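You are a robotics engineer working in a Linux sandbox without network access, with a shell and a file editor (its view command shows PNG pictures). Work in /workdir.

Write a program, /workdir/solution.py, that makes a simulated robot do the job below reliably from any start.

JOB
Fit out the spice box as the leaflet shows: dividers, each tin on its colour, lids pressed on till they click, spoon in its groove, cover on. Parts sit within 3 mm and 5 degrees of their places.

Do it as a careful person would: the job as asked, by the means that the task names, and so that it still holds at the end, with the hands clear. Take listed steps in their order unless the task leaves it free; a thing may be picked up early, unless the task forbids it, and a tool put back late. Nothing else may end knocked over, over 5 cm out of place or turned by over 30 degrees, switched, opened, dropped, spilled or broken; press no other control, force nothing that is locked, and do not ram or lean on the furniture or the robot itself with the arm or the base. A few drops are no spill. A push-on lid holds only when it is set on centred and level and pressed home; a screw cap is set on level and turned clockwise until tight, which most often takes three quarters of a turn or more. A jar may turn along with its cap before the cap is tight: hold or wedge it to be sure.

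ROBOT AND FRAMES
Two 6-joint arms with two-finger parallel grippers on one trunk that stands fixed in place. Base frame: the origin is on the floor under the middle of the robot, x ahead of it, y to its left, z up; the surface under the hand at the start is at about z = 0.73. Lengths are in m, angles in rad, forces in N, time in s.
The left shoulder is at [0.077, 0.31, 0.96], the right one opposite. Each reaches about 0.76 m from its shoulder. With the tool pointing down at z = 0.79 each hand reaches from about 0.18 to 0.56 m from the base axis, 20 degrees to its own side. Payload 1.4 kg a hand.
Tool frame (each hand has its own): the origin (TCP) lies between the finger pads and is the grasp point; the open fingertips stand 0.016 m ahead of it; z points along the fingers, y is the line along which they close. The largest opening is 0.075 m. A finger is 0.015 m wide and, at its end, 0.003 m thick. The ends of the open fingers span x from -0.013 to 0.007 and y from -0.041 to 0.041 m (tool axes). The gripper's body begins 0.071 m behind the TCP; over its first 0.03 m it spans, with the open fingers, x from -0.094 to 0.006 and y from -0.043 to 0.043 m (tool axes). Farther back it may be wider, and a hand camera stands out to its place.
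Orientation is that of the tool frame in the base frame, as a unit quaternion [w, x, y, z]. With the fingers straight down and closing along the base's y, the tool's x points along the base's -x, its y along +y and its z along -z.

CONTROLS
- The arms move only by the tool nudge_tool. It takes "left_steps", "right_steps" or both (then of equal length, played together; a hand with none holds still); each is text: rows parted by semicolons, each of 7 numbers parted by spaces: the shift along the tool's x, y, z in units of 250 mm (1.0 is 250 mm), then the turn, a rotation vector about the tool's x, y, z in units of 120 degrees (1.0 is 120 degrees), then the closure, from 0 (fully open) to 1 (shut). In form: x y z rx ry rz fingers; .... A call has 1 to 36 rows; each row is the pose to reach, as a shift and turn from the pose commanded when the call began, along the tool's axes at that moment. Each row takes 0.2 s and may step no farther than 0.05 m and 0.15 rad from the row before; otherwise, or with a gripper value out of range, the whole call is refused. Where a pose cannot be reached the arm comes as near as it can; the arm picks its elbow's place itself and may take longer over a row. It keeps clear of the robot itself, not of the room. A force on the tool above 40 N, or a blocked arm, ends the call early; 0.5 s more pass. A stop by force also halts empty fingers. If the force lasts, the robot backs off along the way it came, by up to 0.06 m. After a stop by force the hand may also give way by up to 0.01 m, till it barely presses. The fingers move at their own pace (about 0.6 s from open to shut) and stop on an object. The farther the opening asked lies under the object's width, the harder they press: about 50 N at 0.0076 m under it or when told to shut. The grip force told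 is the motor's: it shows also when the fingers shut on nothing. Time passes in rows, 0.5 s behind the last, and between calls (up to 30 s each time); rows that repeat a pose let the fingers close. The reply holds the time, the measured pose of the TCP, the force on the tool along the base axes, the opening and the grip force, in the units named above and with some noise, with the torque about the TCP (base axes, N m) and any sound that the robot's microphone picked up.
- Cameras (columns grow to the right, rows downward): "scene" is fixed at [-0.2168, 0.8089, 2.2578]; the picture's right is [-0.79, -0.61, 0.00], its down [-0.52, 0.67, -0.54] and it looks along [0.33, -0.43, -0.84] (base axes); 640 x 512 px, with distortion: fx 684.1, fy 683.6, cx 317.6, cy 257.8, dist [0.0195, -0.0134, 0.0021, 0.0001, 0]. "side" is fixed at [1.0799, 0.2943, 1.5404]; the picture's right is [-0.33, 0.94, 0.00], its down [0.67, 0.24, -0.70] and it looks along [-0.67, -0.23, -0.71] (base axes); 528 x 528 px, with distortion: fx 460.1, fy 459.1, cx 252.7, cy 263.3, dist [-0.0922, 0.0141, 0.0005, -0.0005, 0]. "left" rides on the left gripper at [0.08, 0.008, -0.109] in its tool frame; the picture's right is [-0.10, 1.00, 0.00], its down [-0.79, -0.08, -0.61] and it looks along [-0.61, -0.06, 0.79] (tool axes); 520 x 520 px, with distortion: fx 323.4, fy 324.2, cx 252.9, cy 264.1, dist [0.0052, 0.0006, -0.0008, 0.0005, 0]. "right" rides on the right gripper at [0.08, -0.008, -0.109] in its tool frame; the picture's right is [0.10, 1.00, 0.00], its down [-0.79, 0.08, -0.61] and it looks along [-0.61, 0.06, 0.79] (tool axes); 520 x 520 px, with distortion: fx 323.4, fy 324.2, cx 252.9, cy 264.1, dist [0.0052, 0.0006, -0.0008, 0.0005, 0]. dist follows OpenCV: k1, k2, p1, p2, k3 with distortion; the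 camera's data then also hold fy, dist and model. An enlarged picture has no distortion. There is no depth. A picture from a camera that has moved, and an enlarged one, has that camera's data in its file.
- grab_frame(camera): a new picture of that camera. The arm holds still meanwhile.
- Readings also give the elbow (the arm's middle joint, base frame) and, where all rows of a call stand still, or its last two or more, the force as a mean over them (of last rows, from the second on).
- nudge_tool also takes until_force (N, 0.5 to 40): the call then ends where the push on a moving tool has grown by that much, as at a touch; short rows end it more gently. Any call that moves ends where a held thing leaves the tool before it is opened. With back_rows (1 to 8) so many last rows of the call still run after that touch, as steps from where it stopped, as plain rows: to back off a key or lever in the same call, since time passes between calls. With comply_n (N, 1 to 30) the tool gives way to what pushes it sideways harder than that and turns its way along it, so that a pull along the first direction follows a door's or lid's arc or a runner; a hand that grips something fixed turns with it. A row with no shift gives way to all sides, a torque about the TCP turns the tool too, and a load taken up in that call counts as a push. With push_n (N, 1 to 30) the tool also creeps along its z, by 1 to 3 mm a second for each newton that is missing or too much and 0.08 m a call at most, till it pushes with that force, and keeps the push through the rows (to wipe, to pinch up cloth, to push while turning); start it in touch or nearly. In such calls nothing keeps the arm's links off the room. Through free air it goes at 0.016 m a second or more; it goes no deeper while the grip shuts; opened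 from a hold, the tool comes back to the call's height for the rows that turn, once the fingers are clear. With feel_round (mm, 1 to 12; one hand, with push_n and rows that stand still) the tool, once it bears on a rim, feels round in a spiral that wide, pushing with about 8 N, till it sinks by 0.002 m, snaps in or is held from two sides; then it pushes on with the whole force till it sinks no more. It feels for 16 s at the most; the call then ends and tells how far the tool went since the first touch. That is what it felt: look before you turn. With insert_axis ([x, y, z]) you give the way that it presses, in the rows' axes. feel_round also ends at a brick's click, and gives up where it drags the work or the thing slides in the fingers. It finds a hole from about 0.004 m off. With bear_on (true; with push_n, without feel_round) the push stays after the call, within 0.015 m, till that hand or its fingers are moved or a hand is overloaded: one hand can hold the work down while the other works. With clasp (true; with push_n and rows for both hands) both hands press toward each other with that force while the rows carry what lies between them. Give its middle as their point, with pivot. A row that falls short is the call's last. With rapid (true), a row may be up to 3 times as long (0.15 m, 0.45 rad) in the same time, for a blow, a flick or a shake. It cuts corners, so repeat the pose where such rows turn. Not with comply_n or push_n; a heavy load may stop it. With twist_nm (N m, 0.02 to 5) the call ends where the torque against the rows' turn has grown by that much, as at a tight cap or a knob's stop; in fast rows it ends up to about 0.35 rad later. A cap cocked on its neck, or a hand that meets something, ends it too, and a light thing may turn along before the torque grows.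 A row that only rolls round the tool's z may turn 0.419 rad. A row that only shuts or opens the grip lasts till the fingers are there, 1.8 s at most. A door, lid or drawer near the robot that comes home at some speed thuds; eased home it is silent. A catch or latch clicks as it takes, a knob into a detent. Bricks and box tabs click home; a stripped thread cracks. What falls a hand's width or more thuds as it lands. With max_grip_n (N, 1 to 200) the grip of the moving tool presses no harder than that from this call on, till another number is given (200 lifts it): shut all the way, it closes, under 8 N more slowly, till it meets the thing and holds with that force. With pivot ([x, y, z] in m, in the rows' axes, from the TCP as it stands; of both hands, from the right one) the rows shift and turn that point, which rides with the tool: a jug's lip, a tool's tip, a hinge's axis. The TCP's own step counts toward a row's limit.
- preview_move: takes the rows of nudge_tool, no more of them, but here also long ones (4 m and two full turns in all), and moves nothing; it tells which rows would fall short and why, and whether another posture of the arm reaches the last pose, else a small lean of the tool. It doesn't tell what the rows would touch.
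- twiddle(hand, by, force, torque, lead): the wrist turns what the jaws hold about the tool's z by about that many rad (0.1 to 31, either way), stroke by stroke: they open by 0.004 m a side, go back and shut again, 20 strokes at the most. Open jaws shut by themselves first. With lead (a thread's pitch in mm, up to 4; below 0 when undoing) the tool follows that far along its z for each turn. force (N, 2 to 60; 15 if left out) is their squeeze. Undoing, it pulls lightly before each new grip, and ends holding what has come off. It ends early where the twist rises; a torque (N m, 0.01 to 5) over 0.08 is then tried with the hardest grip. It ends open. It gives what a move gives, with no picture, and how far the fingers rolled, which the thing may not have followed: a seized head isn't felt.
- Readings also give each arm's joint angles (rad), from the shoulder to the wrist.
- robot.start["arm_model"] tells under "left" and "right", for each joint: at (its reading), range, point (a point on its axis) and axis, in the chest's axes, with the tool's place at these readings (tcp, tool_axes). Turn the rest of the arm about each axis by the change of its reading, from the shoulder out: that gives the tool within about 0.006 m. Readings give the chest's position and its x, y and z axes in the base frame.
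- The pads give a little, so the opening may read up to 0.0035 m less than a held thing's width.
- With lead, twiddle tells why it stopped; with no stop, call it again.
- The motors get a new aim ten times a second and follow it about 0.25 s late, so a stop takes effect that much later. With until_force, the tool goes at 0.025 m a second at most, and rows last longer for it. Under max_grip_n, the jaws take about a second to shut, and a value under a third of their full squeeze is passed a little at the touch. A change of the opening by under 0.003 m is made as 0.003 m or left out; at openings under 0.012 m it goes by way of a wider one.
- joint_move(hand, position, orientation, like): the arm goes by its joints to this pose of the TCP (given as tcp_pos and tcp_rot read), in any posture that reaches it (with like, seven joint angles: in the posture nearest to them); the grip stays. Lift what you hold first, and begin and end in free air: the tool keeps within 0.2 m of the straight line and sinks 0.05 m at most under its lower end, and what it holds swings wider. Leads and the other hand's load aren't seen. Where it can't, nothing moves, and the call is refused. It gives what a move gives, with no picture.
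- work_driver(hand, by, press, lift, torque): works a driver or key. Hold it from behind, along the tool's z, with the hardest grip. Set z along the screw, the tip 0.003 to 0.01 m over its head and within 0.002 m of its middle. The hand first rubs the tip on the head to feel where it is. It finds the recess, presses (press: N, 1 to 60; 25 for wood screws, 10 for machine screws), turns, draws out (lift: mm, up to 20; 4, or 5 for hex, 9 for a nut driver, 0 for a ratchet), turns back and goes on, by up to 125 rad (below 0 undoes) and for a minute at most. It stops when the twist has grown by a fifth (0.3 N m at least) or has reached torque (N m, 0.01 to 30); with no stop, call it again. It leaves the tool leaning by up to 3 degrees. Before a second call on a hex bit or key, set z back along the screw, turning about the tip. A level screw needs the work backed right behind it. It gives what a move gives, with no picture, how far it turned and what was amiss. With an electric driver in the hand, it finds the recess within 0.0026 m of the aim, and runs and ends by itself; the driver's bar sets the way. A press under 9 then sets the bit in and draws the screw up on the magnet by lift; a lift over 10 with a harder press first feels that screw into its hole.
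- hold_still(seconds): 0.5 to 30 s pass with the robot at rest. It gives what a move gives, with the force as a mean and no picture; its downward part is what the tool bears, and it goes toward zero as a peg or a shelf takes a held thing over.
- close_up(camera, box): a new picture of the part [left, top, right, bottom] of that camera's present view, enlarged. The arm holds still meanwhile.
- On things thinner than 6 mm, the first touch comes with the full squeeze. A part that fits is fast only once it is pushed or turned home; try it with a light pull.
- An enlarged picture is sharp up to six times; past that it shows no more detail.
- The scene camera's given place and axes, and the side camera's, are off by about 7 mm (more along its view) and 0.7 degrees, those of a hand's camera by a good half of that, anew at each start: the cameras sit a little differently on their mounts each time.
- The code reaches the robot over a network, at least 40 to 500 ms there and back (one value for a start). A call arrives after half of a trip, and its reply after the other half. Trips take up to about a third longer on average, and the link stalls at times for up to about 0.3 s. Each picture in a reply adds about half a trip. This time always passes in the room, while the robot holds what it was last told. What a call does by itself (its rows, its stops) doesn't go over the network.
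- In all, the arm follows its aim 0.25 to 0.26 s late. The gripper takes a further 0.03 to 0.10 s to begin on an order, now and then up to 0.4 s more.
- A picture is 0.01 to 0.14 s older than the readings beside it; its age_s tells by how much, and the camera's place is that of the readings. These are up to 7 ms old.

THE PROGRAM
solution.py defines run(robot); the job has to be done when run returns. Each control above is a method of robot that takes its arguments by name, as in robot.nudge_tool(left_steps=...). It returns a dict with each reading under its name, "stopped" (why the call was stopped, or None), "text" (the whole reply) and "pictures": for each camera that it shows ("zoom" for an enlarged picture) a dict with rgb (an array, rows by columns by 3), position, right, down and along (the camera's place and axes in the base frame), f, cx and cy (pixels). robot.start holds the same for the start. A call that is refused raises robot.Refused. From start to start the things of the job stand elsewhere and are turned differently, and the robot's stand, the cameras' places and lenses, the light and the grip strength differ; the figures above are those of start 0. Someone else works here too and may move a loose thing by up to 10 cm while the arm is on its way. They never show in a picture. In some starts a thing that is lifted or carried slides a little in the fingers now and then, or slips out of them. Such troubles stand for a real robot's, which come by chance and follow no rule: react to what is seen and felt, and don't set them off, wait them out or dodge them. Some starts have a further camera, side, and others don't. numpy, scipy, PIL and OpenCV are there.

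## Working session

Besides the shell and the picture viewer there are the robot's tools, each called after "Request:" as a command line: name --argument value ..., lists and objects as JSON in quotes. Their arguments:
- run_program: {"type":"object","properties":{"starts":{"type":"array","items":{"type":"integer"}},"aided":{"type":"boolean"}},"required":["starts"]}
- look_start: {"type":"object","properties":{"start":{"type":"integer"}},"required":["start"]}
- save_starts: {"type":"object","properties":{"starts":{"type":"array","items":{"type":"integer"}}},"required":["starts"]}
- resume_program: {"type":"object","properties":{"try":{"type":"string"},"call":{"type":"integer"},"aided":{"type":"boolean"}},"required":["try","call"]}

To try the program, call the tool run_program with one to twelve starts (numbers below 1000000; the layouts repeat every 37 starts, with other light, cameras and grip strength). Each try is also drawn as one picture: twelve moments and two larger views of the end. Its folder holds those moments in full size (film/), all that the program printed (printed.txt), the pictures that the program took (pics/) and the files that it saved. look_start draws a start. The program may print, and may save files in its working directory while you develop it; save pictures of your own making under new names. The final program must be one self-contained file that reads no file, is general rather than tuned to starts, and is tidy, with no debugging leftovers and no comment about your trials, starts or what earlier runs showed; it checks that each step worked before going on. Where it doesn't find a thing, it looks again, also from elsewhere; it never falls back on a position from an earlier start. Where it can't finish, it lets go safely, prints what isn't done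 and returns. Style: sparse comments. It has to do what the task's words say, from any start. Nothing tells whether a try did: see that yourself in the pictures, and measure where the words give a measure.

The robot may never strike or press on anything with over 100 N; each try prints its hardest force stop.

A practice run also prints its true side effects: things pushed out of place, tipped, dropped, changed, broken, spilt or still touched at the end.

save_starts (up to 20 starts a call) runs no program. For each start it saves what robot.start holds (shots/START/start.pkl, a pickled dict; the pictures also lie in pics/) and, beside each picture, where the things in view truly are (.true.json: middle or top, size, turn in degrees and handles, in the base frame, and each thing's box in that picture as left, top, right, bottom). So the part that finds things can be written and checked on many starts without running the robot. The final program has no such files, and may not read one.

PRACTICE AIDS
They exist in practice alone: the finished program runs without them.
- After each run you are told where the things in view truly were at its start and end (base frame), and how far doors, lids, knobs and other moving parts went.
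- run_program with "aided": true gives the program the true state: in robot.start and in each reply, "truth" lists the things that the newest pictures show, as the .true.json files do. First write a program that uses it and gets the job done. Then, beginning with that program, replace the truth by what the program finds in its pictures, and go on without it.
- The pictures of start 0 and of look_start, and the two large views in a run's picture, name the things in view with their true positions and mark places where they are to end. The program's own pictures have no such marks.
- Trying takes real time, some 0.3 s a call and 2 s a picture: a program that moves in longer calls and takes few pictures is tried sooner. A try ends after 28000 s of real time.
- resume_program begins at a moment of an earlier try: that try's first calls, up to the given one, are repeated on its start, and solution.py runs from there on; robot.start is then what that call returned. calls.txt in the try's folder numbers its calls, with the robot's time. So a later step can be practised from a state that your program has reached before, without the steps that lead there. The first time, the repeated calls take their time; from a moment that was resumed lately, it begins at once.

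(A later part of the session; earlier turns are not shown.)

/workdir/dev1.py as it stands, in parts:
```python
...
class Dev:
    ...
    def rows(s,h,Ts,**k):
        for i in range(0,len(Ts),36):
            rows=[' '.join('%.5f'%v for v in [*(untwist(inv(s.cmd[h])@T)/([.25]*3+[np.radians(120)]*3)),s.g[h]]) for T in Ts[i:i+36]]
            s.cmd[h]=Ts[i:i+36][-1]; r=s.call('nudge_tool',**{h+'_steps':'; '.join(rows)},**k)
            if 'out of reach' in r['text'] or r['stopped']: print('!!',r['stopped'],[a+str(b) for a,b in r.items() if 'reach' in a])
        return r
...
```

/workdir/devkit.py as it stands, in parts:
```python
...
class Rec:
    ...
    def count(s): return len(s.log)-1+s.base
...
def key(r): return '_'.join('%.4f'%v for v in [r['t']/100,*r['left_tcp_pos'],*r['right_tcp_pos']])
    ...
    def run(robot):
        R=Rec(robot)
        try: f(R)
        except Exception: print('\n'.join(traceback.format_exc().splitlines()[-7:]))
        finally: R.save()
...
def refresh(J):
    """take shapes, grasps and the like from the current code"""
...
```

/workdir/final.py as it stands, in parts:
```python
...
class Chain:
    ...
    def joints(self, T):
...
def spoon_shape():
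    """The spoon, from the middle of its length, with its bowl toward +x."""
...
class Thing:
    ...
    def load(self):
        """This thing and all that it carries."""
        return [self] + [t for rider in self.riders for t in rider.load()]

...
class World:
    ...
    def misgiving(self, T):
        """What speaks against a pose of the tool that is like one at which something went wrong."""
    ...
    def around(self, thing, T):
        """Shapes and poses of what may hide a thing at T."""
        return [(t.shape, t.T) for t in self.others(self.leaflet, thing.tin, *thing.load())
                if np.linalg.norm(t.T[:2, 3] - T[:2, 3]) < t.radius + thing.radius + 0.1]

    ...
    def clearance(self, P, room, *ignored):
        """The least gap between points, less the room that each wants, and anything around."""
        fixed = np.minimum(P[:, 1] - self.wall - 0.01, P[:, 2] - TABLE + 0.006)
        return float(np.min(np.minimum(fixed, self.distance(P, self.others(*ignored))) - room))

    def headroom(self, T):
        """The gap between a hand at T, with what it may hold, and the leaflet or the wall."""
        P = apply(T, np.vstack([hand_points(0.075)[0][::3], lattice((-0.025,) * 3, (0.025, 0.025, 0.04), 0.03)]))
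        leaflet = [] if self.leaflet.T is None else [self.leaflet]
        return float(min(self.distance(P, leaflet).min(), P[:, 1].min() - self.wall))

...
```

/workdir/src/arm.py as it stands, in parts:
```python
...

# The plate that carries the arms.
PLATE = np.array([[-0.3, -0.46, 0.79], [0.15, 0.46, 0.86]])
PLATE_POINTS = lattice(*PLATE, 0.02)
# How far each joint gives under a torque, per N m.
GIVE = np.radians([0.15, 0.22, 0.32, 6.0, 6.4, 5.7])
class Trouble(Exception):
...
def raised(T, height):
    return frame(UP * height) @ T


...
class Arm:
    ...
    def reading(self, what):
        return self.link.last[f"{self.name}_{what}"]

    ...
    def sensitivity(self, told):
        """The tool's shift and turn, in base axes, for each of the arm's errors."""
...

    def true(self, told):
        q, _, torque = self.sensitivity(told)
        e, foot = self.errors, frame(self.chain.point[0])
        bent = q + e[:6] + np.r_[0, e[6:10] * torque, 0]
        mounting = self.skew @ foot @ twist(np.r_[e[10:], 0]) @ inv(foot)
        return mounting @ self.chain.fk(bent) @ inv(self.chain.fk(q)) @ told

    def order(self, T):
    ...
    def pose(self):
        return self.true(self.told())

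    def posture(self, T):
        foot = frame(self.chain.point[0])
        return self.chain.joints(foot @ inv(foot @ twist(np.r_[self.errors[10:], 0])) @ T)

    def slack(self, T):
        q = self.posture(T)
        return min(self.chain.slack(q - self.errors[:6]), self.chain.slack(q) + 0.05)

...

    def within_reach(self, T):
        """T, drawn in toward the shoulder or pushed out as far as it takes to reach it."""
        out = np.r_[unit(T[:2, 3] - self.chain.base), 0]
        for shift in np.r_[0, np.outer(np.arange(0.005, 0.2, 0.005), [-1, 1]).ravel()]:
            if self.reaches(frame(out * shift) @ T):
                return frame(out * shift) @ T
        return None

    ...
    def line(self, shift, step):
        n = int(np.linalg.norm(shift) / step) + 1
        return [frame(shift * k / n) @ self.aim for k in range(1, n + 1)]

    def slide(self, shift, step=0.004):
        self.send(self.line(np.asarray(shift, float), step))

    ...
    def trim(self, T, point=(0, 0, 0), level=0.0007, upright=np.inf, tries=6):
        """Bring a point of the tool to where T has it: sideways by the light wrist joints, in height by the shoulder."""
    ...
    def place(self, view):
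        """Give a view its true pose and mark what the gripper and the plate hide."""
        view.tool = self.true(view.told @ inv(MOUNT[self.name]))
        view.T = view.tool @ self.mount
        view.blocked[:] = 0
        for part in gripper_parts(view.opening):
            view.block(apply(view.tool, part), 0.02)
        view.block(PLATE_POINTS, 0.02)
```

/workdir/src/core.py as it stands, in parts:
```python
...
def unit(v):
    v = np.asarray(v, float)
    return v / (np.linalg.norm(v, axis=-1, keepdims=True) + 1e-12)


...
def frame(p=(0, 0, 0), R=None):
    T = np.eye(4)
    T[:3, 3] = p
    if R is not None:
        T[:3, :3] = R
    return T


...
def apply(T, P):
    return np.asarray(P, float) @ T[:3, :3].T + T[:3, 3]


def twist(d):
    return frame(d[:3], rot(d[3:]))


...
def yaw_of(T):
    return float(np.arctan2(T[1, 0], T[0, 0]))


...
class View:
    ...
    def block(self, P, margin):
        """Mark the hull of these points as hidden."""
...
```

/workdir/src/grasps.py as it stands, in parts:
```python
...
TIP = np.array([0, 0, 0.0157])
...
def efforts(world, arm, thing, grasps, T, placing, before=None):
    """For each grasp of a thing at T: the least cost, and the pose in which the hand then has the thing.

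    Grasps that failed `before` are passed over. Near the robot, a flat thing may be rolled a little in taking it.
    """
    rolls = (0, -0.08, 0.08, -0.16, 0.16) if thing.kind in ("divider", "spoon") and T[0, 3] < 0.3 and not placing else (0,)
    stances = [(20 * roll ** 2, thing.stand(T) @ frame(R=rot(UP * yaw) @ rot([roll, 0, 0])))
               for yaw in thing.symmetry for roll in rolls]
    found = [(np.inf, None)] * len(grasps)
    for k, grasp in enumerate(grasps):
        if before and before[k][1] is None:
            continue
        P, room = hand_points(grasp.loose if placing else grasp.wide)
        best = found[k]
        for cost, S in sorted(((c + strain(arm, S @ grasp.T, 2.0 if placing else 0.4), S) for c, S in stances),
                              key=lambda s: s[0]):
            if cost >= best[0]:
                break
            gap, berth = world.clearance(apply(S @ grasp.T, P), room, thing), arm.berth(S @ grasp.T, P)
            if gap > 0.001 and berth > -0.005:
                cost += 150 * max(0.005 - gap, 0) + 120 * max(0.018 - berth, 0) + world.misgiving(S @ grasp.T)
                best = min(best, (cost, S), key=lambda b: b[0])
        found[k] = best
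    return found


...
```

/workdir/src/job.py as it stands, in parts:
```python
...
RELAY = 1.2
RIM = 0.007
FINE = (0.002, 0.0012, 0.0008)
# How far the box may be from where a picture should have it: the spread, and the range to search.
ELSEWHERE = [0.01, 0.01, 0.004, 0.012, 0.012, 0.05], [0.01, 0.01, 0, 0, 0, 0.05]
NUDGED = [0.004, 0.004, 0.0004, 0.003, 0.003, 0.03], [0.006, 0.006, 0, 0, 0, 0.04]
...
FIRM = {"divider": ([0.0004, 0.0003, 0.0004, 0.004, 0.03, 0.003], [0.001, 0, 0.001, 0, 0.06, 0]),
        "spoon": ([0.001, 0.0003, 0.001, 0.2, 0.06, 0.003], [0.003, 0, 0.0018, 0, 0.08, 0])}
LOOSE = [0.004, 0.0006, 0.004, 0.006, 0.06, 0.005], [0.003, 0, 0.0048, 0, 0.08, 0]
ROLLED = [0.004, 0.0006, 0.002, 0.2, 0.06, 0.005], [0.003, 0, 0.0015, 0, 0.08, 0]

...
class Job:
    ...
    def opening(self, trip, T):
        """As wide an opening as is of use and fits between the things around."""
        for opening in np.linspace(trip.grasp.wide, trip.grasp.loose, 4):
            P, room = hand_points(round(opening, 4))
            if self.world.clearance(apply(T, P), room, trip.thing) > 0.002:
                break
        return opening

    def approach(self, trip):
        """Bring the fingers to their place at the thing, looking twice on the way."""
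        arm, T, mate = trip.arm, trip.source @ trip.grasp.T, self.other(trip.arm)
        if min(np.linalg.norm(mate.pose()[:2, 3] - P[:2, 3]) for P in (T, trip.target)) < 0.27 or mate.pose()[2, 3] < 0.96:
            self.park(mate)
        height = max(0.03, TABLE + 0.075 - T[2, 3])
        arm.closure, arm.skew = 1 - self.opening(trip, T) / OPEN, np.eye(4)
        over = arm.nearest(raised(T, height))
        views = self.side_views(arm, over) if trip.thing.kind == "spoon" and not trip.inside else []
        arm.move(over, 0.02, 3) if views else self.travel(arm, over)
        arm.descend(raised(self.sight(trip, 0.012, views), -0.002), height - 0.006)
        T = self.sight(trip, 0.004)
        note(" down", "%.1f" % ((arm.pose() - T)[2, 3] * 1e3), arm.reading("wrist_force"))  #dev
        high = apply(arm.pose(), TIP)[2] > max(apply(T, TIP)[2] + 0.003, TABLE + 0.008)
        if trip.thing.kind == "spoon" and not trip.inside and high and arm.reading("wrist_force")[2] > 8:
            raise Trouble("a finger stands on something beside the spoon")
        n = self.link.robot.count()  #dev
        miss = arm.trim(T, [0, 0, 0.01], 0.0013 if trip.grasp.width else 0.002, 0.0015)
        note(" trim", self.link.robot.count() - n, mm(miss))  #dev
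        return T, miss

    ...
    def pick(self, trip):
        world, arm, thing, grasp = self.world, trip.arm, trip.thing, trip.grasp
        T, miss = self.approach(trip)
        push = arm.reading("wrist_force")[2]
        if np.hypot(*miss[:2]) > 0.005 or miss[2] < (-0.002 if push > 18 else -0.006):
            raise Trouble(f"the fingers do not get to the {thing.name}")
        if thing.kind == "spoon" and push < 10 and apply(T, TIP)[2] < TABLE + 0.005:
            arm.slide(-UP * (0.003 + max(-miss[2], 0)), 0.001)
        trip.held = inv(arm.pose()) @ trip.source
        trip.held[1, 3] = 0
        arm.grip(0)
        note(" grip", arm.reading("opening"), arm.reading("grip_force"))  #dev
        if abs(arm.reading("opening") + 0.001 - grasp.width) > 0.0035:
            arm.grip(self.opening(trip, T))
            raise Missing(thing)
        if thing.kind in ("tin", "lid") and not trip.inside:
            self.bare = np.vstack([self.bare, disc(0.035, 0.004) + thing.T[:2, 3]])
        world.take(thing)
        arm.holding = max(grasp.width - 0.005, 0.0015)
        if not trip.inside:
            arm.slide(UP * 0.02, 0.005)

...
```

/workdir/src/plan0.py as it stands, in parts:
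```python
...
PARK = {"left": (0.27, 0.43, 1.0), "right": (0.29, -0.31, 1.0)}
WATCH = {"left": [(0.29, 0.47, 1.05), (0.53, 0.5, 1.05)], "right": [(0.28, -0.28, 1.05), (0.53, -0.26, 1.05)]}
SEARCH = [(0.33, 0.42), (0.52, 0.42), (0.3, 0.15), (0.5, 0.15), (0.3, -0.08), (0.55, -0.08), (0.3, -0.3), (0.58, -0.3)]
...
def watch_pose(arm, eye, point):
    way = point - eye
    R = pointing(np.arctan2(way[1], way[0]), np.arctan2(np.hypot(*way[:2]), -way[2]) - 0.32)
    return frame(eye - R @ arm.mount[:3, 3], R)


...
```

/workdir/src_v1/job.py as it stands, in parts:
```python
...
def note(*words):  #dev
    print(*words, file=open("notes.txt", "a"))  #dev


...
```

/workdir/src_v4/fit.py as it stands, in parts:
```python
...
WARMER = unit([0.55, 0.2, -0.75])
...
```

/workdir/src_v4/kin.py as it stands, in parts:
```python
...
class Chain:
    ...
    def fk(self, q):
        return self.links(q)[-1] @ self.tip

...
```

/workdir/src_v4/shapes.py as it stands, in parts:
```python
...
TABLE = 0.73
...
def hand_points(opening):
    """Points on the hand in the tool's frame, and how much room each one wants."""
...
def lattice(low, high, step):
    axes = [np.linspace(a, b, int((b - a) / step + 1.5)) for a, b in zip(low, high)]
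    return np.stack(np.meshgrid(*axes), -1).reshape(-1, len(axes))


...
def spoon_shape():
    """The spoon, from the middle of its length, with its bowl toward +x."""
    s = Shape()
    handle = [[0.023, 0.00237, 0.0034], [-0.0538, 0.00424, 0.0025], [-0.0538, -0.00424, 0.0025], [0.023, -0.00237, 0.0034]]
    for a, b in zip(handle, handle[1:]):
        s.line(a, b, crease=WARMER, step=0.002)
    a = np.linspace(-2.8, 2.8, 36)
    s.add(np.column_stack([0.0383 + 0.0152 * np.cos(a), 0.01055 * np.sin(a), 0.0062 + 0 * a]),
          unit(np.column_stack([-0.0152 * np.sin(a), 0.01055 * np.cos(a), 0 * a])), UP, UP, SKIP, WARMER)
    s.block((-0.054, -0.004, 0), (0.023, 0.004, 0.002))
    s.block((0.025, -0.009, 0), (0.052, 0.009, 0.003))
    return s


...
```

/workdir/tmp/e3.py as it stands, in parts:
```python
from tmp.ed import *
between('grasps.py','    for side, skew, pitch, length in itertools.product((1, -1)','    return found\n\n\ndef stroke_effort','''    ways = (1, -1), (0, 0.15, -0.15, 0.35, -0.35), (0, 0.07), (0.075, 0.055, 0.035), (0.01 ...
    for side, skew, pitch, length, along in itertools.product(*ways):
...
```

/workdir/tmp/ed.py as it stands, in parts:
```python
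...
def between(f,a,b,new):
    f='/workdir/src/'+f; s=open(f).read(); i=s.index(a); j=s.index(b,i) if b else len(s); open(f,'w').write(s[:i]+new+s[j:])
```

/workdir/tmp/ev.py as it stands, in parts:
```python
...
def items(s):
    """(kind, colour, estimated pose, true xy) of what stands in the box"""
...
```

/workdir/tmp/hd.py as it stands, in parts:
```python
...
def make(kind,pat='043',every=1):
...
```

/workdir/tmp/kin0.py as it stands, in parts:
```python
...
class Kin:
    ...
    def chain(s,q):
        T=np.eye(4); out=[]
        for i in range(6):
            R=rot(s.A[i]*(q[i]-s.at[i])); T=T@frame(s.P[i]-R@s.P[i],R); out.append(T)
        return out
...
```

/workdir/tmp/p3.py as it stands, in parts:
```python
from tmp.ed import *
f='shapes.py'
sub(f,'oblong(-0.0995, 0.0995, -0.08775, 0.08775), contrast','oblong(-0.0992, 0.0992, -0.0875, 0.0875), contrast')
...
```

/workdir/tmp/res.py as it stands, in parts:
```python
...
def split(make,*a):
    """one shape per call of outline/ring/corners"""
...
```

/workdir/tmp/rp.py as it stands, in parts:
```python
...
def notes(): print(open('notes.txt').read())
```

View /workdir/tmp/o.png

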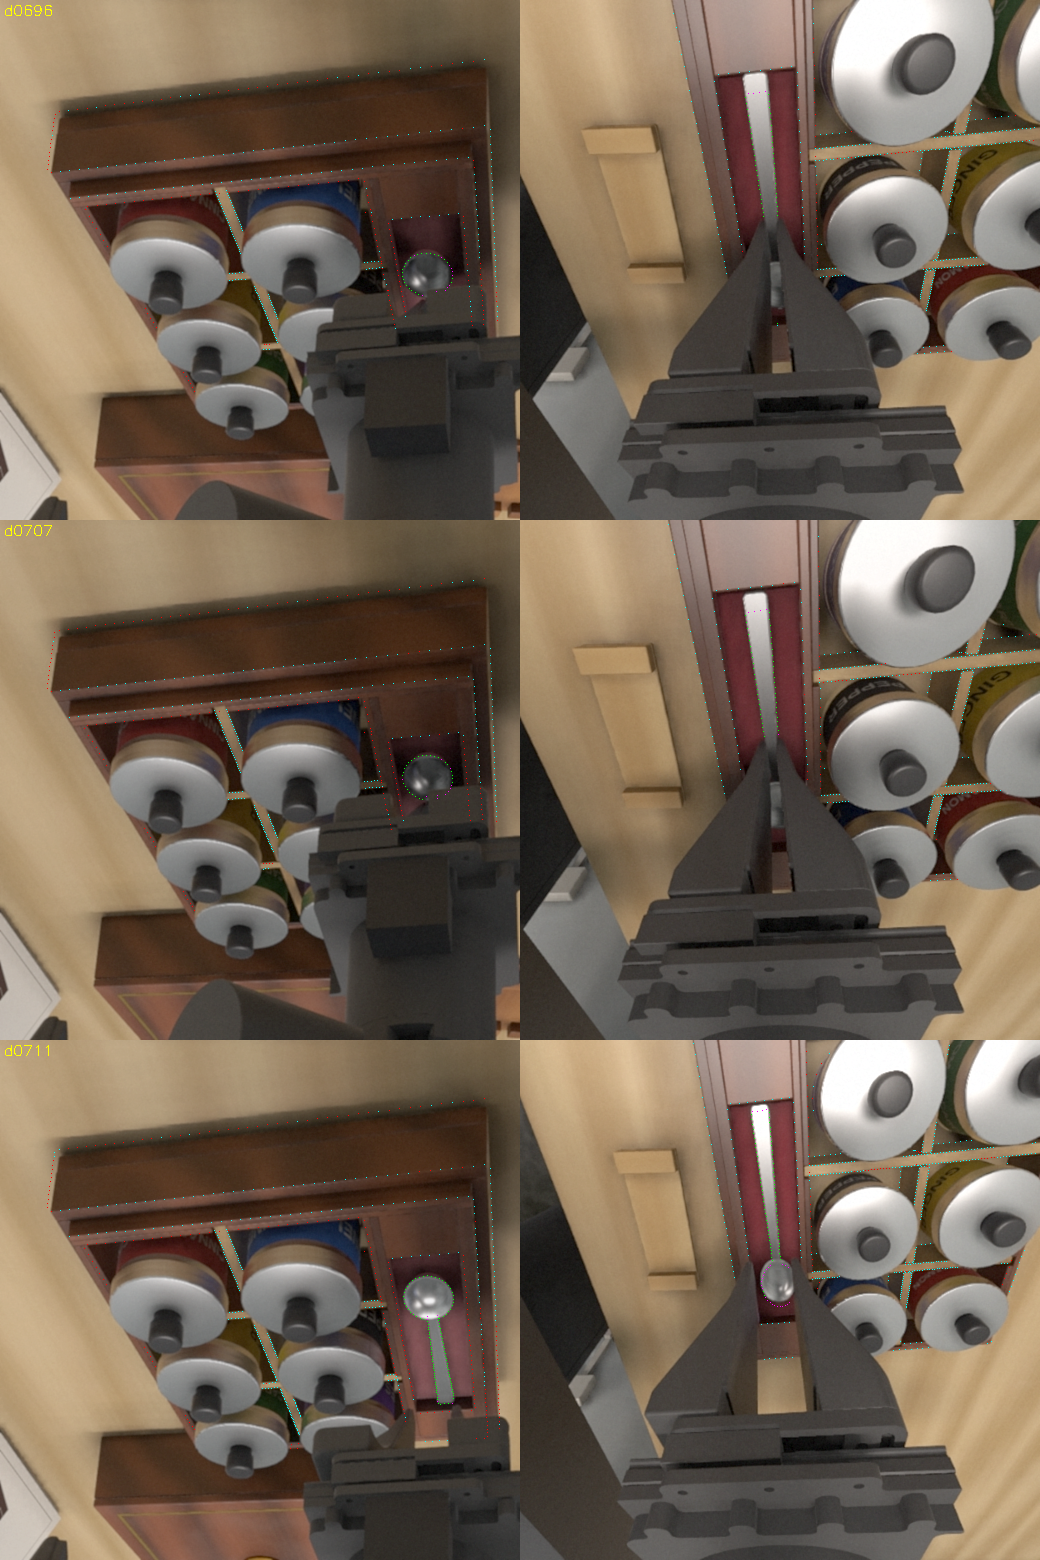

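```bash
cd /workdir; ./py lg.py 044_start65 678 689 | cut -c1-200; cat lg.py | head -20
```

```text
678 nudge l 21 1302.6 [0.532, 0.1765, 0.7429] [3.1, 0.1, 8.1] 0.0202  head pan, tilt: [0.258, 1.159]
680 nudge l 2 1304.1 [0.5297, 0.1755, 0.7414] [-2.7, 2.7, 14.1] 0.0204  head pan, tilt: [0.258, 1.159]
681 nudge l 2 1305.2 [0.5293, 0.1753, 0.7417] [0.6, 2.7, 14.7] 0.0204  head pan, tilt: [0.258, 1.159]
682 nudge l 2 1306.3 [0.5292, 0.1753, 0.7418] [-3.3, 2.8, 13.4] 0.0204  head pan, tilt: [0.258, 1.159]
683 nudge l 2 1307.4 [0.5288, 0.1752, 0.742] [4.6, 2.1, 14.0] 0.0204  head pan, tilt: [0.258, 1.159]
684 nudge l 2 1308.5 [0.5293, 0.1754, 0.7413] [1.9, 2.6, 16.8] 0.0204  head pan, tilt: [0.258, 1.159]
685 nudge l 2 1309.6 [0.529, 0.1751, 0.7415] [-3.5, 5.4, 13.9] 0.0204  head pan, tilt: [0.258, 1.159]
686 nudge l 2 1310.9 [0.5321, 0.1744, 0.7414] [-1.7, 4.6, 14.9] 0.0047  head pan, tilt: [0.258, 1.159]
687 nudge l 5 1312.6 [0.5161, 0.1716, 0.7471] [9.0, -1.6, -2.8] 0.0047  head pan, tilt: [0.258, 1.159]
688 nudge l 33 1320.0 [0.3032, 0.1454, 0.8364] [-1.0, -0.2, 2.3] 0.0047  head pan, tilt: [0.258, 1.159]
"""lg.py run from to : calls of a run, numbered as in notes"""
import sys,pickle,re
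run,a,b=sys.argv[1],int(sys.argv[2]),int(sys.argv[3])
import glob; d=glob.glob(f'/workdir/runs/{run}*')[0]
L=pickle.load(open(d+'/log.pkl','rb')); tot=len([l for l in open(d+'/calls.txt') if l[0].isdigit()]); base=int(open(d+'/calls.txt').read().split('\n')[-2].split()[0])-(len(L)-1)
for i,(name,k,r,t) in enumerate(L):
    if a<=i+base<=b and 't' in r and name not in('grab_frame','close_up'):
        h='right' if 'right_steps' in k or k.get('hand')=='right' else 'left'
        extra=[l for l in r.get('text','').split('\n') if not re.match(r'(t:|left_|right_|chest|left joints|right joints|truth)',l)]
        print(i+base,name[:5],h[0],len(k.get(h+'_steps','').split(';')),r['t'],r[h+'_tcp_pos'],r[h+'_wrist_force'],r[h+'_opening'],[round(v,2) for v in r[h+'_joint angles']] if len(sys.argv)>4 else '',*extra)
```

```bash
cd /workdir; cat > tmp/dn.py <<'E'
import glob,re,numpy as np
np.set_printoptions(precision=1,suppress=True,linewidth=170)
D={}
for f in glob.glob('/workdir/runs/04[134]*/notes.txt'):
    k=None
    for l in open(f):
        if ' cost ' in l and not l.startswith(' '):
            w=l.split(); k=('lid' if l.startswith('lid') else 'tin' if ' tin ' in l else 'div' if 'divider' in l else w[0])+(' in' if ' inside ' in l else '')
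        if l.startswith(' down'):
            m=re.findall(r'-?[\d.]+',l); d=[float(m[0]),float(m[3])]
        if l.startswith(' trim') and k and 'd' in dir():
            m=list(map(float,l.split()[1:])); D.setdefault(k,[]).append(d+m[:4])
for k,v in D.items():
    v=np.array(v); print(k,len(v),'dz',np.percentile(v[:,0],[5,50,95]),'F',np.percentile(v[:,1],[5,25,50,75,95,100]),'n',v[:,2].mean().round(1),'lat',np.percentile(np.hypot(v[:,3],v[:,4]),[50,90,100]),'z',np.percentile(v[:,5],[0,10,50,90,100]))
E
./py tmp/dn.py
```

```text
div 68 dz [-1.6 -0.1  1.8] F [0.9 2.1 2.4 2.6 2.9 3.5] n 0.7 lat [0.8 1.2 1.3] z [-1.5 -0.4  0.2  1.2  1.5]
tin 186 dz [-2.2  0.3  2.1] F [0.7 2.  2.3 2.6 3.  3.5] n 1.3 lat [0.8 1.2 8.4] z [-1.4 -0.8  0.2  1.2  9. ]
lid 191 dz [-1.6  0.2  2.1] F [ 1.4  2.1  2.5  2.9  6.5 12.6] n 1.8 lat [0.8 1.3 7.1] z [-4.9 -0.8  0.4  1.1  2. ]
lid in 65 dz [-1.6  1.5  3.2] F [0.  2.1 2.3 2.6 2.9 3.3] n 1.8 lat [0.8 1.2 4.5] z [-4.  -1.2  0.3  1.2  1.4]
spoon 49 dz [-2.3 -0.2  3.2] F [ 1.1  2.2  2.5  6.4 22.4 24.5] n 2.5 lat [1.  2.1 4.7] z [-1.5 -0.9  0.1  1.1  4.6]
spoon in 5 dz [-0.1  1.   5. ] F [ 1.8  2.2  2.2  2.3 21.  25.7] n 1.8 lat [0.9 3.  4.3] z [-1.4 -1.   0.3  0.6  0.7]
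cover 22 dz [-1.6  1.4  2.8] F [1.1 1.9 2.3 2.5 2.6 3. ] n 1.7 lat [1.  1.3 2.9] z [-1.4 -1.2 -0.1  1.1  1.4]
tin in 52 dz [-1.6  1.1  2.5] F [1.4 2.  2.3 2.6 2.8 3.3] n 1.3 lat [0.8 1.2 2.6] z [-1.5 -1.   0.   1.   1.4]
div in 1 dz [-0.5 -0.5 -0.5] F [2.8 2.8 2.8 2.8 2.8 2.8] n 0.0 lat [0.4 0.4 0.4] z [0.5 0.5 0.5 0.5 0.5]
box 2 dz [0.4 1.1 1.8] F [2.4 2.4 2.5 2.5 2.5 2.5] n 1.0 lat [1.2 1.6 1.7] z [-0.5 -0.4 -0.1  0.2  0.3]
```

```bash
cd /workdir; cat > tmp/hs.py <<'E'
from tmp.hd import *
import os
if not os.path.exists('/workdir/tmp/hd_spoon44.pkl'):
    os.rename('/workdir/tmp/hd_spoon.pkl','/workdir/tmp/hd_spoon43.pkl'); make('spoon','044')
    a=pickle.load(open('/workdir/tmp/hd_spoon43.pkl','rb')); b=pickle.load(open('/workdir/tmp/hd_spoon.pkl','rb')); pickle.dump(b,open('/workdir/tmp/hd_spoon44.pkl','wb')); pickle.dump(a+b,open('/workdir/tmp/hd_spoon.pkl','wb'))
from job import FIRM,ROLLED
def mk(step,trust):
    def f(_):
        s=spoon_shape(); end=np.abs(s.rows[:,1,1])>.99; end&=s.rows[:,0,0]<-.05; s.rows=s.rows[~end]; s.trust=trust
        s.line([-0.0538, 0.0036, 0.0025], [-0.0538, -0.0036, 0.0025],crease=WARMER,step=step); return s
    return f
R=[(ROLLED[0],ROLLED[1],.65,.7),(ROLLED[0],np.multiply(ROLLED[1],3),.65,.7)]
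R2=[(ROLLED[0],[.008,0,.003,0,.08,0],.65,.7),(ROLLED[0],np.multiply(ROLLED[1],3),.65,.7)]
run('now','spoon',R)
run('dense','spoon',R,shape=mk(.0005,1))
run('wide','spoon',R2)
run('dense wide','spoon',R2,shape=mk(.0005,1),show=True)
E
time ./py tmp/hs.py 2>&1 | cut -c1-150 | awk 'NR<=3 || /mean/ || NR%3==0'
```

```text
Traceback (most recent call last):
  File "/workdir/tmp/hs.py", line 4, in <module>
    os.rename('/workdir/tmp/hd_spoon.pkl','/workdir/tmp/hd_spoon43.pkl'); make('spoon','044')
real	0m4.330s
user	0m4.224s
sys	0m0.184s
```

```bash
cd /workdir; cat tmp/ev2.py | head -30; ls runs/044_*/rec.pkl; ls -la tmp/hd_*
```

```text
from tmp.ev import *
_cache={}
def views_of(s):
    k=(s['run'],s['c'])
    if k not in _cache:
        V=load(s)
        for v in V: v.img=None
        _cache[k]=V
    V=[__import__('copy').copy(v) for v in _cache[k]]
    for v in V: v.img=v.rgb.astype(np.float32)
    return V
def ev(tag,box=box_shape,tin=tin_shape,lid=lid_shape,step=2,divs=1,riders=1,sig=([.003]*3+[.01]*3),reach=(0.003,0.0015,0.001),both=False,kinds=('tin','lid'),fine=FINE):
    box,lid,tin=box(),lid(),{c:tin(c) for c in SPOTS}; E=[]
    for s in S[::step]:
        its=items(s)
        if not its or 'divider' in s['name'] or not any(i[0] in kinds for i in its): continue
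        V=views_of(s); sc=scene(s,its,tin,lid)
        for v in V:
            g=Group([(box,np.eye(4))]+DIV*divs+sc*riders)
            f=Fit([v],g,np.eye(4),sig,DIV*(1-divs)+sc*(1-riders),None,reach); v.T=inv(f.T)@v.T
        for kind,c,T,t in its:
            if t is None or kind not in kinds: continue
            oth=[(box,np.eye(4))]+DIV+scene(s,its,tin,lid,c); row=[]
            sh=tin[c] if kind=='tin' else Group([(lid,np.eye(4))]+[(tin[c],flat(0,0,-NECK))]*both)
            for sg,se in(([.002,.002,.00005,.0005,.0005,.001],[.003,.003,0,0,0,0]),([.005,.005,.005,.03,.03,.001],[.004,.004,.004,0,0,0])):
                f=Fit(V,sh,T,sg,oth,se,fine,.03)
                row+=list((f.T[:3,3]-np.r_[t,T[2,3]])*1e3 if f.count>25 and f.support>.4 else [np.nan]*3)+[f.support]
            E.append((kind,s['run'],s['c'],c,row,[unit(v.T[:2,3]-t) for v in V]))
    for kind in kinds:
        A=np.array([e[4] for e in E if e[0]==kind]); D=np.array([e[5] for e in E if e[0]==kind]); txt=''
runs/044_start13/rec.pkl
runs/044_start41/rec.pkl
runs/044_start45/rec.pkl
runs/044_start48/rec.pkl
runs/044_start55/rec.pkl
runs/044_start62/rec.pkl
runs/044_start65/rec.pkl
runs/044_start69/rec.pkl
-rw-r--r-- 1 agent agent 388194795 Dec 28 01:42 tmp/hd_divider.pkl
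-rw-r--r-- 1 agent agent 445568187 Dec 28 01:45 tmp/hd_lid.pkl
-rw-r--r-- 1 agent agent 143940988 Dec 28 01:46 tmp/hd_spoon43.pkl
-rw-r--r-- 1 agent agent 453754937 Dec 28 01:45 tmp/hd_tin.pkl
```

```bash
cd /workdir; sed -i "s/    os.rename('\/workdir\/tmp\/hd_spoon.pkl','\/workdir\/tmp\/hd_spoon43.pkl'); make('spoon','044')/    make('spoon','044_start[146]')/" tmp/hs.py; grep -n "def samples" -A8 tmp/ev.py | cut -c1-160; time ./py tmp/hs.py 2>&1 | cut -c1-150 | awk 'NR<=3 || /mean/ || NR%3==0'
```

```text
now        mean [0.56, -0.24, 0.98, -0.43, 0.78, 1.16] rms [1.89, 0.53, 1.59, 5.36] max [ 7.4  1.5  4.5 29.3]
dense      mean [0.15, -0.22, 0.78, -0.32, 0.76, 1.14] rms [1.23, 0.53, 1.69, 5.86] max [ 5.3  1.5  5.1 29. ]
wide       mean [0.42, -0.23, 0.9, -0.48, 0.78, 1.17] rms [1.66, 0.51, 1.59, 5.39] max [ 7.7  1.4  5.2 28.4]
043_start11 1127 spoon true z 30 err [-0.1 -0.9  0.5] tilt 0.7 1 0.72/117 1
043_start11 1138 spoon true z 20 err [ 0.2 -0.6  0.5] tilt 1.4 0 0.87/142 1
043_start20 788 spoon true z 29 err [ 0.1 -0.5 -2.1] tilt 5.1 30 0.39/46 2
043_start20 798 spoon true z 63 err [-1.   0.   0.5] tilt 11.1 11 0.69/94 2
043_start20 808 spoon true z 25 err [-0.4 -0.  -0.2] tilt 4.7 5 0.92/103 1
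043_start20 820 spoon true z 21 err [-0.6 -0.2  2.6] tilt 3.5 0 0.78/82 1
043_start20 832 spoon true z 71 err [-0.3 -0.3  4.9] tilt 3.0 7 0.66/69 2
043_start20 842 spoon true z 22 err [-0.5  0.4  4.6] tilt 2.7 2 0.80/78 1
043_start20 854 spoon true z 21 err [-0.3  0.3  3.1] tilt 4.3 1 0.84/87 1
043_start20 874 spoon true z 21 err [-0.8 -0.1  0. ] tilt 0.3 1 0.89/124 1
043_start20 886 spoon true z 20 err [-0.7  0.3  1. ] tilt 0.8 0 0.83/115 1
043_start20 906 spoon true z 20 err [0.3 0.1 0.2] tilt 1.0 1 0.88/104 1
043_start20 918 spoon true z 20 err [-0.8  0.5  1.3] tilt 2.6 0 0.88/96 1
043_start23 1055 spoon true z 47 err [-0.6 -0.9  0.3] tilt 0.8 1 0.75/93 1
043_start23 1065 spoon true z 23 err [ 0.8 -0.8  0.4] tilt 4.0 3 0.72/91 1
043_start27 1141 spoon true z 46 err [ 0.1 -0.4 -0.3] tilt 0.1 1 0.76/91 2
043_start27 1151 spoon true z 21 err [0.7 0.  0.3] tilt 0.6 1 0.92/101 1
043_start34 889 spoon true z 46 err [ 0.6 -0.3 -0.6] tilt 2.0 0 0.76/102 1
043_start34 899 spoon true z 20 err [-0.1 -0.6  0.1] tilt 1.5 0 0.87/116 1
/043_start5 805 spoon true z 29 err [ 1.5 -0.1  1.1] tilt 2.1 1 0.72/64 1
/043_start9 1022 spoon true z 83 err [ 0.8 -0.6  0.7] tilt 3.1 1 0.60/82 2
/043_start9 1031 spoon true z 20 err [-0.3 -0.1  0.4] tilt 1.7 0 0.73/83 1
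044_start41 692 spoon true z 33 err [-0.6 -0.2 -0. ] tilt 0.7 1 0.90/138 1
044_start41 703 spoon true z 21 err [ 0.3 -0.5 -0. ] tilt 1.4 1 0.82/124 1
044_start41 722 spoon true z 20 err [-0.3  0.2  0.4] tilt 1.3 0 0.85/132 1
044_start48 999 spoon true z 45 err [-0.6 -0.6  0.5] tilt 1.2 0 0.76/119 1
044_start48 1009 spoon true z 21 err [-0.5 -0.5  0.4] tilt 1.0 1 0.85/134 1
044_start65 690 spoon true z 79 err [-0.8 -0.6  1.2] tilt 3.6 1 0.77/78 1
044_start65 699 spoon true z 23 err [-1.2 -0.1  2.3] tilt 8.1 4 0.75/77 1
044_start69 855 spoon true z 80 err [-2.  -0.7  0.6] tilt 0.6 1 0.58/101 2
044_start69 864 spoon true z 20 err [-1.5 -0.3  1.1] tilt 2.6 0 0.80/137 1
dense wide mean [-0.22, -0.22, 0.85, 0.1, 0.77, 1.17] rms [0.7, 0.52, 1.72, 5.64] max [ 2.   1.5  5.2 28. ]
real	0m26.396s
user	0m25.445s
sys	0m1.053s
```

```bash
cd /workdir; rm -f tmp/hd_spoon4?.pkl tmp/hd_lid.pkl tmp/hd_tin.pkl; cat > tmp/e1.py <<'E'
from tmp.ed import *
sub('shapes.py','''    for a, b in zip(handle, handle[1:]):
        s.line(a, b, crease=WARMER, step=0.002)
''','''    for a, b, step in zip(handle, handle[1:], (0.002, 0.0006, 0.002)):
        s.line(a, b, crease=WARMER, step=step)
''')
sub('job.py','[0.003, 0, 0.0015, 0, 0.08, 0]','[0.008, 0, 0.003, 0, 0.08, 0]')
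sub('arm.py','''# The plate that carries the arms.
PLATE = np.array([[-0.3, -0.46, 0.79], [0.15, 0.46, 0.86]])
PLATE_POINTS = lattice(*PLATE, 0.02)
''','''# The plate that carries the arms, as the motors keep clear of it and as the cameras see it.
PLATE = np.array([[-0.3, -0.46, 0.79], [0.15, 0.46, 0.86]])
PLATE_POINTS = lattice(PLATE[0], PLATE[1] + [0.018, 0, 0], 0.02)
''')
sub('arm.py','''    def true(self, told):
        q, _, torque = self.sensitivity(told)
        e, foot = self.errors, frame(self.chain.point[0])
        bent = q + e[:6] + np.r_[0, e[6:10] * torque, 0]
        mounting = self.skew @ foot @ twist(np.r_[e[10:], 0]) @ inv(foot)
        return mounting @ self.chain.fk(bent) @ inv(self.chain.fk(q)) @ told
''','''    def mounting(self):
        foot = frame(self.chain.point[0])
        return foot @ twist(np.r_[self.errors[10:], 0]) @ inv(foot)

    def true(self, told):
        q, _, torque = self.sensitivity(told)
        bent = q + self.errors[:6] + np.r_[0, self.errors[6:10] * torque, 0]
        return self.skew @ self.mounting() @ self.chain.fk(bent) @ inv(self.chain.fk(q)) @ told
''')
sub('arm.py','''        foot = frame(self.chain.point[0])
        return self.chain.joints(foot @ inv(foot @ twist(np.r_[self.errors[10:], 0])) @ T)
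''','''        return self.chain.joints(inv(self.mounting()) @ T)
''')
sub('arm.py','view.block(PLATE_POINTS, 0.02)','view.block(apply(self.skew @ self.mounting(), PLATE_POINTS), 0.02)')
sub('arm.py','''    def within_reach(self, T):''','''    def blinded(self, T):
        """How far the plate stands in the camera's way to the fingers' place at T, from a little over it."""
        eye, (front, _, top) = apply(raised(T, 0.05), self.mount[:3, 3]), PLATE_POINTS.max(0)
        return max(front + 0.015 - np.interp(top, [T[2, 3], eye[2]], [T[0, 3], eye[0]]), 0)

    def within_reach(self, T):''')
sub('grasps.py','''                cost += 150 * max(0.005 - gap, 0) + 120 * max(0.018 - berth, 0) + world.misgiving(S @ grasp.T)
''','''                cost += 150 * max(0.005 - gap, 0) + 120 * max(0.018 - berth, 0) + world.misgiving(S @ grasp.T)
                cost += 30 * arm.blinded(S @ grasp.T)
''')
between('job.py','''        """As wide an opening''','''    def approach''','''        """The opening that leaves the fingers the most room, both to the thing and to what stands around."""
        def room(opening):
            P, margin = hand_points(round(opening, 4))
            outside = self.world.clearance(apply(T, P), margin, trip.thing) + 0.0015
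            return min(outside, (opening - trip.grasp.width) / 2) + 0.05 * opening
        return max(np.linspace(trip.grasp.wide, trip.grasp.loose, 4), key=room)

''')
between('job.py','''        high = apply(arm.pose(), TIP)''','''        note(" trim"''','''        push = arm.reading("wrist_force")[2] - WEIGHTLESS
        if push > 2:
            if push > 14 * (trip.inside + 1) ** 0 and trip.inside or trip.thing.kind == "spoon" and push > 5.5 and self.perched(trip, T):
                raise Trouble(f"a finger stands on something beside the {trip.thing.name}")
            arm.slide(UP * (0.005 + push / 2000), 0.002)
        n = self.link.robot.count()  #dev
        miss = arm.trim(T, [0, 0, 0.01], 0.0013 if trip.grasp.width else 0.002, np.inf if push > 2 else 0.0015)
''')
sub('job.py','''            if push > 14 * (trip.inside + 1) ** 0 and trip.inside or trip.thing.kind == "spoon" and push > 5.5 and self.perched(trip, T):
''','''            high = apply(arm.pose(), TIP)[2] > max(apply(T, TIP)[2] + 0.003, TABLE + 0.008)
            if high and push > (5.5 if trip.thing.kind == "spoon" else 12):
''')
sub('job.py','RIM = 0.007\n','RIM = 0.007\n# The upward force that the motors\' friction shows when the hand has come down through free air.\nFRICTION = 2.5\n')
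sub('job.py','WEIGHTLESS','FRICTION')
between('job.py','''        push = arm.reading("wrist_force")[2]
        if np.hypot''','''        trip.held = inv(arm.pose()) @ trip.source''','''        if np.hypot(*miss[:2]) > 0.005 or miss[2] < -0.008:
            raise Trouble(f"the fingers do not get to the {thing.name}")
        if thing.kind == "spoon" and (miss[2] < -0.0015 or apply(T, TIP)[2] < TABLE + 0.005):
            arm.slide(-UP * (0.003 + max(-miss[2], 0)), 0.001)
''')
sub('plan0.py','(0.53, -0.26, 1.05)','(0.49, -0.26, 1.01)')
sub('plan0.py','(0.53, 0.5, 1.05)','(0.49, 0.52, 1.01)')
E
./py tmp/e1.py; cat > tmp/t1.py <<'E'
from tmp.ck import *
for s in (13,48,41,62,45,55,56,65,69):
    try: J=load(s,'S')
    except Exception as e: print(s,e); continue
    c=J.world.box.T[:3,3]; out=[]
    for a in J.arms:
        for e in WATCH[a.name]:
            T=watch_pose(a,e,c); out.append('%s %.2f d%.2f h%.2f s%.2f'%(a.name[0],a.slack(T),np.linalg.norm(T[:2,3]-c[:2]),J.world.headroom(T),abs(unit(e[:2]-c[:2])@J.world.box.T[:2,1])))
    print(s,c*100,np.degrees(yaw_of(J.world.box.T)).round(),*out,sep=' | ')
E
./py tmp/t1.py; cat tmp/ck.py
```

```text
13 | [49.  11.3 74. ] | 160.0 | l 0.23 d0.29 h0.36 s0.66 | l -0.29 d0.28 h0.24 s0.94 | r 0.53 d0.32 h0.12 s0.99 | r 0.18 d0.24 h0.14 s0.94
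48 [Errno 2] No such file or directory: '/workdir/shots/48/start.pkl'
41 [Errno 2] No such file or directory: '/workdir/shots/41/start.pkl'
62 [Errno 2] No such file or directory: '/workdir/shots/62/start.pkl'
45 [Errno 2] No such file or directory: '/workdir/shots/45/start.pkl'
55 [Errno 2] No such file or directory: '/workdir/shots/55/start.pkl'
56 [Errno 2] No such file or directory: '/workdir/shots/56/start.pkl'
65 [Errno 2] No such file or directory: '/workdir/shots/65/start.pkl'
69 [Errno 2] No such file or directory: '/workdir/shots/69/start.pkl'
import sys; sys.path.insert(0,'/workdir')
from devkit import *; from job import *
def load(start,name):
    """latest checkpoint with this name whose start matches"""
    L=pickle.load(open(sorted(glob.glob(f'/workdir/runs/*_start{start}/log.pkl'))[-1],'rb'))
    best=None
    for f in sorted(glob.glob('/workdir/ck/*.pkl'),key=os.path.getmtime,reverse=True):
        J,n,nm=pickle.load(open(f,'rb'))
        if nm==name and J.start0['left_tcp_pos']==pickle.load(open(f'/workdir/shots/{start}/start.pkl','rb'))['left_tcp_pos']:
            import devkit
            for a in J.arms: a.lens=a.lens or 1
            devkit.refresh(J); return J
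```

```bash
cd /workdir; cat >> tmp/ck.py <<'E'
def at(run,name):
    """checkpoint of this name in a run"""
    import devkit
    for l in pickle.load(open(glob.glob(f'/workdir/runs/{run}*')[0]+'/log.pkl','rb')):
        if 'left_tcp_pos' in l[2] and os.path.exists(f'/workdir/ck/{key(l[2])}.pkl'):
            J,n,nm=pickle.load(open(f'/workdir/ck/{key(l[2])}.pkl','rb'))
            if nm==name:
                for a in J.arms: a.lens=a.lens or 1
                devkit.refresh(J); return J
E
cat > tmp/t1.py <<'E'
from tmp.ck import *
Js=[at(f'044_start{s}','S') for s in (13,48,41,62,45,55,56,65,69)]
print([np.round(J.world.box.T[:2,3],2).tolist() for J in Js])
for k,es in enumerate([[(.49,.52,1.01),(.49,.48,1.01),(.51,.46,1.0),(.5,.5,.98),(.46,.5,1.01)],[(.49,-.26,1.01),(.5,-.24,1.0),(.48,-.28,1.02),(.52,-.24,.98)]]):
  for e in es:
    print(e,*['%5.2f/%.2f'%(J.arms[k].slack(T),np.linalg.norm(T[:2,3]-c[:2])) for J in Js for c in [J.world.box.T[:3,3]] for T in [watch_pose(J.arms[k],e,c)]])
E
./py tmp/t1.py; grep -n "def slack" -A8 src/kin.py
```

```text
[[0.49, 0.11], [0.57, 0.06], [0.51, 0.14], [0.37, 0.14], [0.58, 0.1], [0.57, 0.12], [0.38, 0.1], [0.38, 0.15], [0.51, 0.19]]
(0.49, 0.52, 1.01) -0.29/0.28 -0.28/0.32 -0.32/0.25 -0.52/0.27 -0.39/0.29 -0.44/0.28 -0.45/0.29 -0.55/0.26 -0.16/0.21
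(0.49, 0.48, 1.01) -0.09/0.24 -0.05/0.28 -0.11/0.22 -0.33/0.24 -0.06/0.26 -0.12/0.24 -0.27/0.25 -0.35/0.22  0.02/0.17
(0.51, 0.46, 1.0) -0.08/0.23 -0.04/0.26 -0.10/0.19 -0.35/0.22 -0.06/0.23 -0.13/0.22 -0.28/0.24 -0.37/0.21  0.03/0.15
(0.5, 0.5, 0.98) -0.17/0.26 -0.11/0.30 -0.18/0.23 -0.43/0.26 -0.12/0.27 -0.19/0.25 -0.36/0.27 -0.45/0.24 -0.04/0.19
(0.46, 0.5, 1.01) -0.05/0.26 -0.00/0.31 -0.06/0.24 -0.27/0.25  0.02/0.28 -0.04/0.26 -0.21/0.27 -0.28/0.23  0.07/0.19
(0.49, -0.26, 1.01)  0.18/0.24  0.16/0.21  0.20/0.28  0.06/0.29  0.23/0.25  0.23/0.26  0.07/0.25  0.14/0.29  0.21/0.31
(0.5, -0.24, 1.0)  0.17/0.22  0.12/0.19  0.18/0.26  0.06/0.27  0.21/0.23  0.20/0.24  0.07/0.23  0.15/0.27  0.19/0.29
(0.48, -0.28, 1.02)  0.16/0.26  0.18/0.23  0.20/0.30  0.04/0.30  0.25/0.27  0.25/0.28  0.06/0.26  0.12/0.30  0.23/0.33
(0.52, -0.24, 0.98)  0.13/0.22  0.09/0.18  0.15/0.26 -0.01/0.28  0.18/0.22  0.18/0.23  0.00/0.24  0.09/0.28  0.16/0.29
74:    def slack(self, q):
75-        """How far the joints are from a limit, or the elbow from being straight."""
76-        return min(*(q - self.range[:, 0]), *(self.range[:, 1] - q), (self.bend(q) - 0.26) / 2.7)
77-
78-    def bend(self, q):
79-        fore = self.point[3] - self.point[2]
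80-        return q[2] - np.arctan2(fore[2], fore[0])
```

```bash
cd /workdir; sed -i 's/\[(.49,.52,1.01).*(.46,.5,1.01)\],\[/[(.29,.47,1.05),(.21,.3,1.05),(.24,.3,1.07),(.26,.32,1.07)],[/' tmp/t1.py; ./py tmp/t1.py | head -5
```

```text
[[0.49, 0.11], [0.57, 0.06], [0.51, 0.14], [0.37, 0.14], [0.58, 0.1], [0.57, 0.12], [0.38, 0.1], [0.38, 0.15], [0.51, 0.19]]
(0.29, 0.47, 1.05)  0.23/0.29  0.27/0.35  0.25/0.27  0.09/0.22  0.34/0.34  0.28/0.32  0.14/0.24  0.11/0.21  0.36/0.23
(0.21, 0.3, 1.05)  0.61/0.22  0.60/0.29  0.60/0.22  0.50/0.12  0.59/0.29  0.60/0.28  0.59/0.14  0.49/0.12  0.60/0.20
(0.24, 0.3, 1.07)  0.54/0.20  0.54/0.27  0.51/0.20  0.39/0.11  0.52/0.27  0.53/0.25  0.48/0.12  0.38/0.10  0.53/0.17
(0.26, 0.32, 1.07)  0.52/0.20  0.52/0.27  0.49/0.19  0.37/0.11  0.50/0.26  0.51/0.25  0.45/0.13  0.36/0.11  0.51/0.17
```

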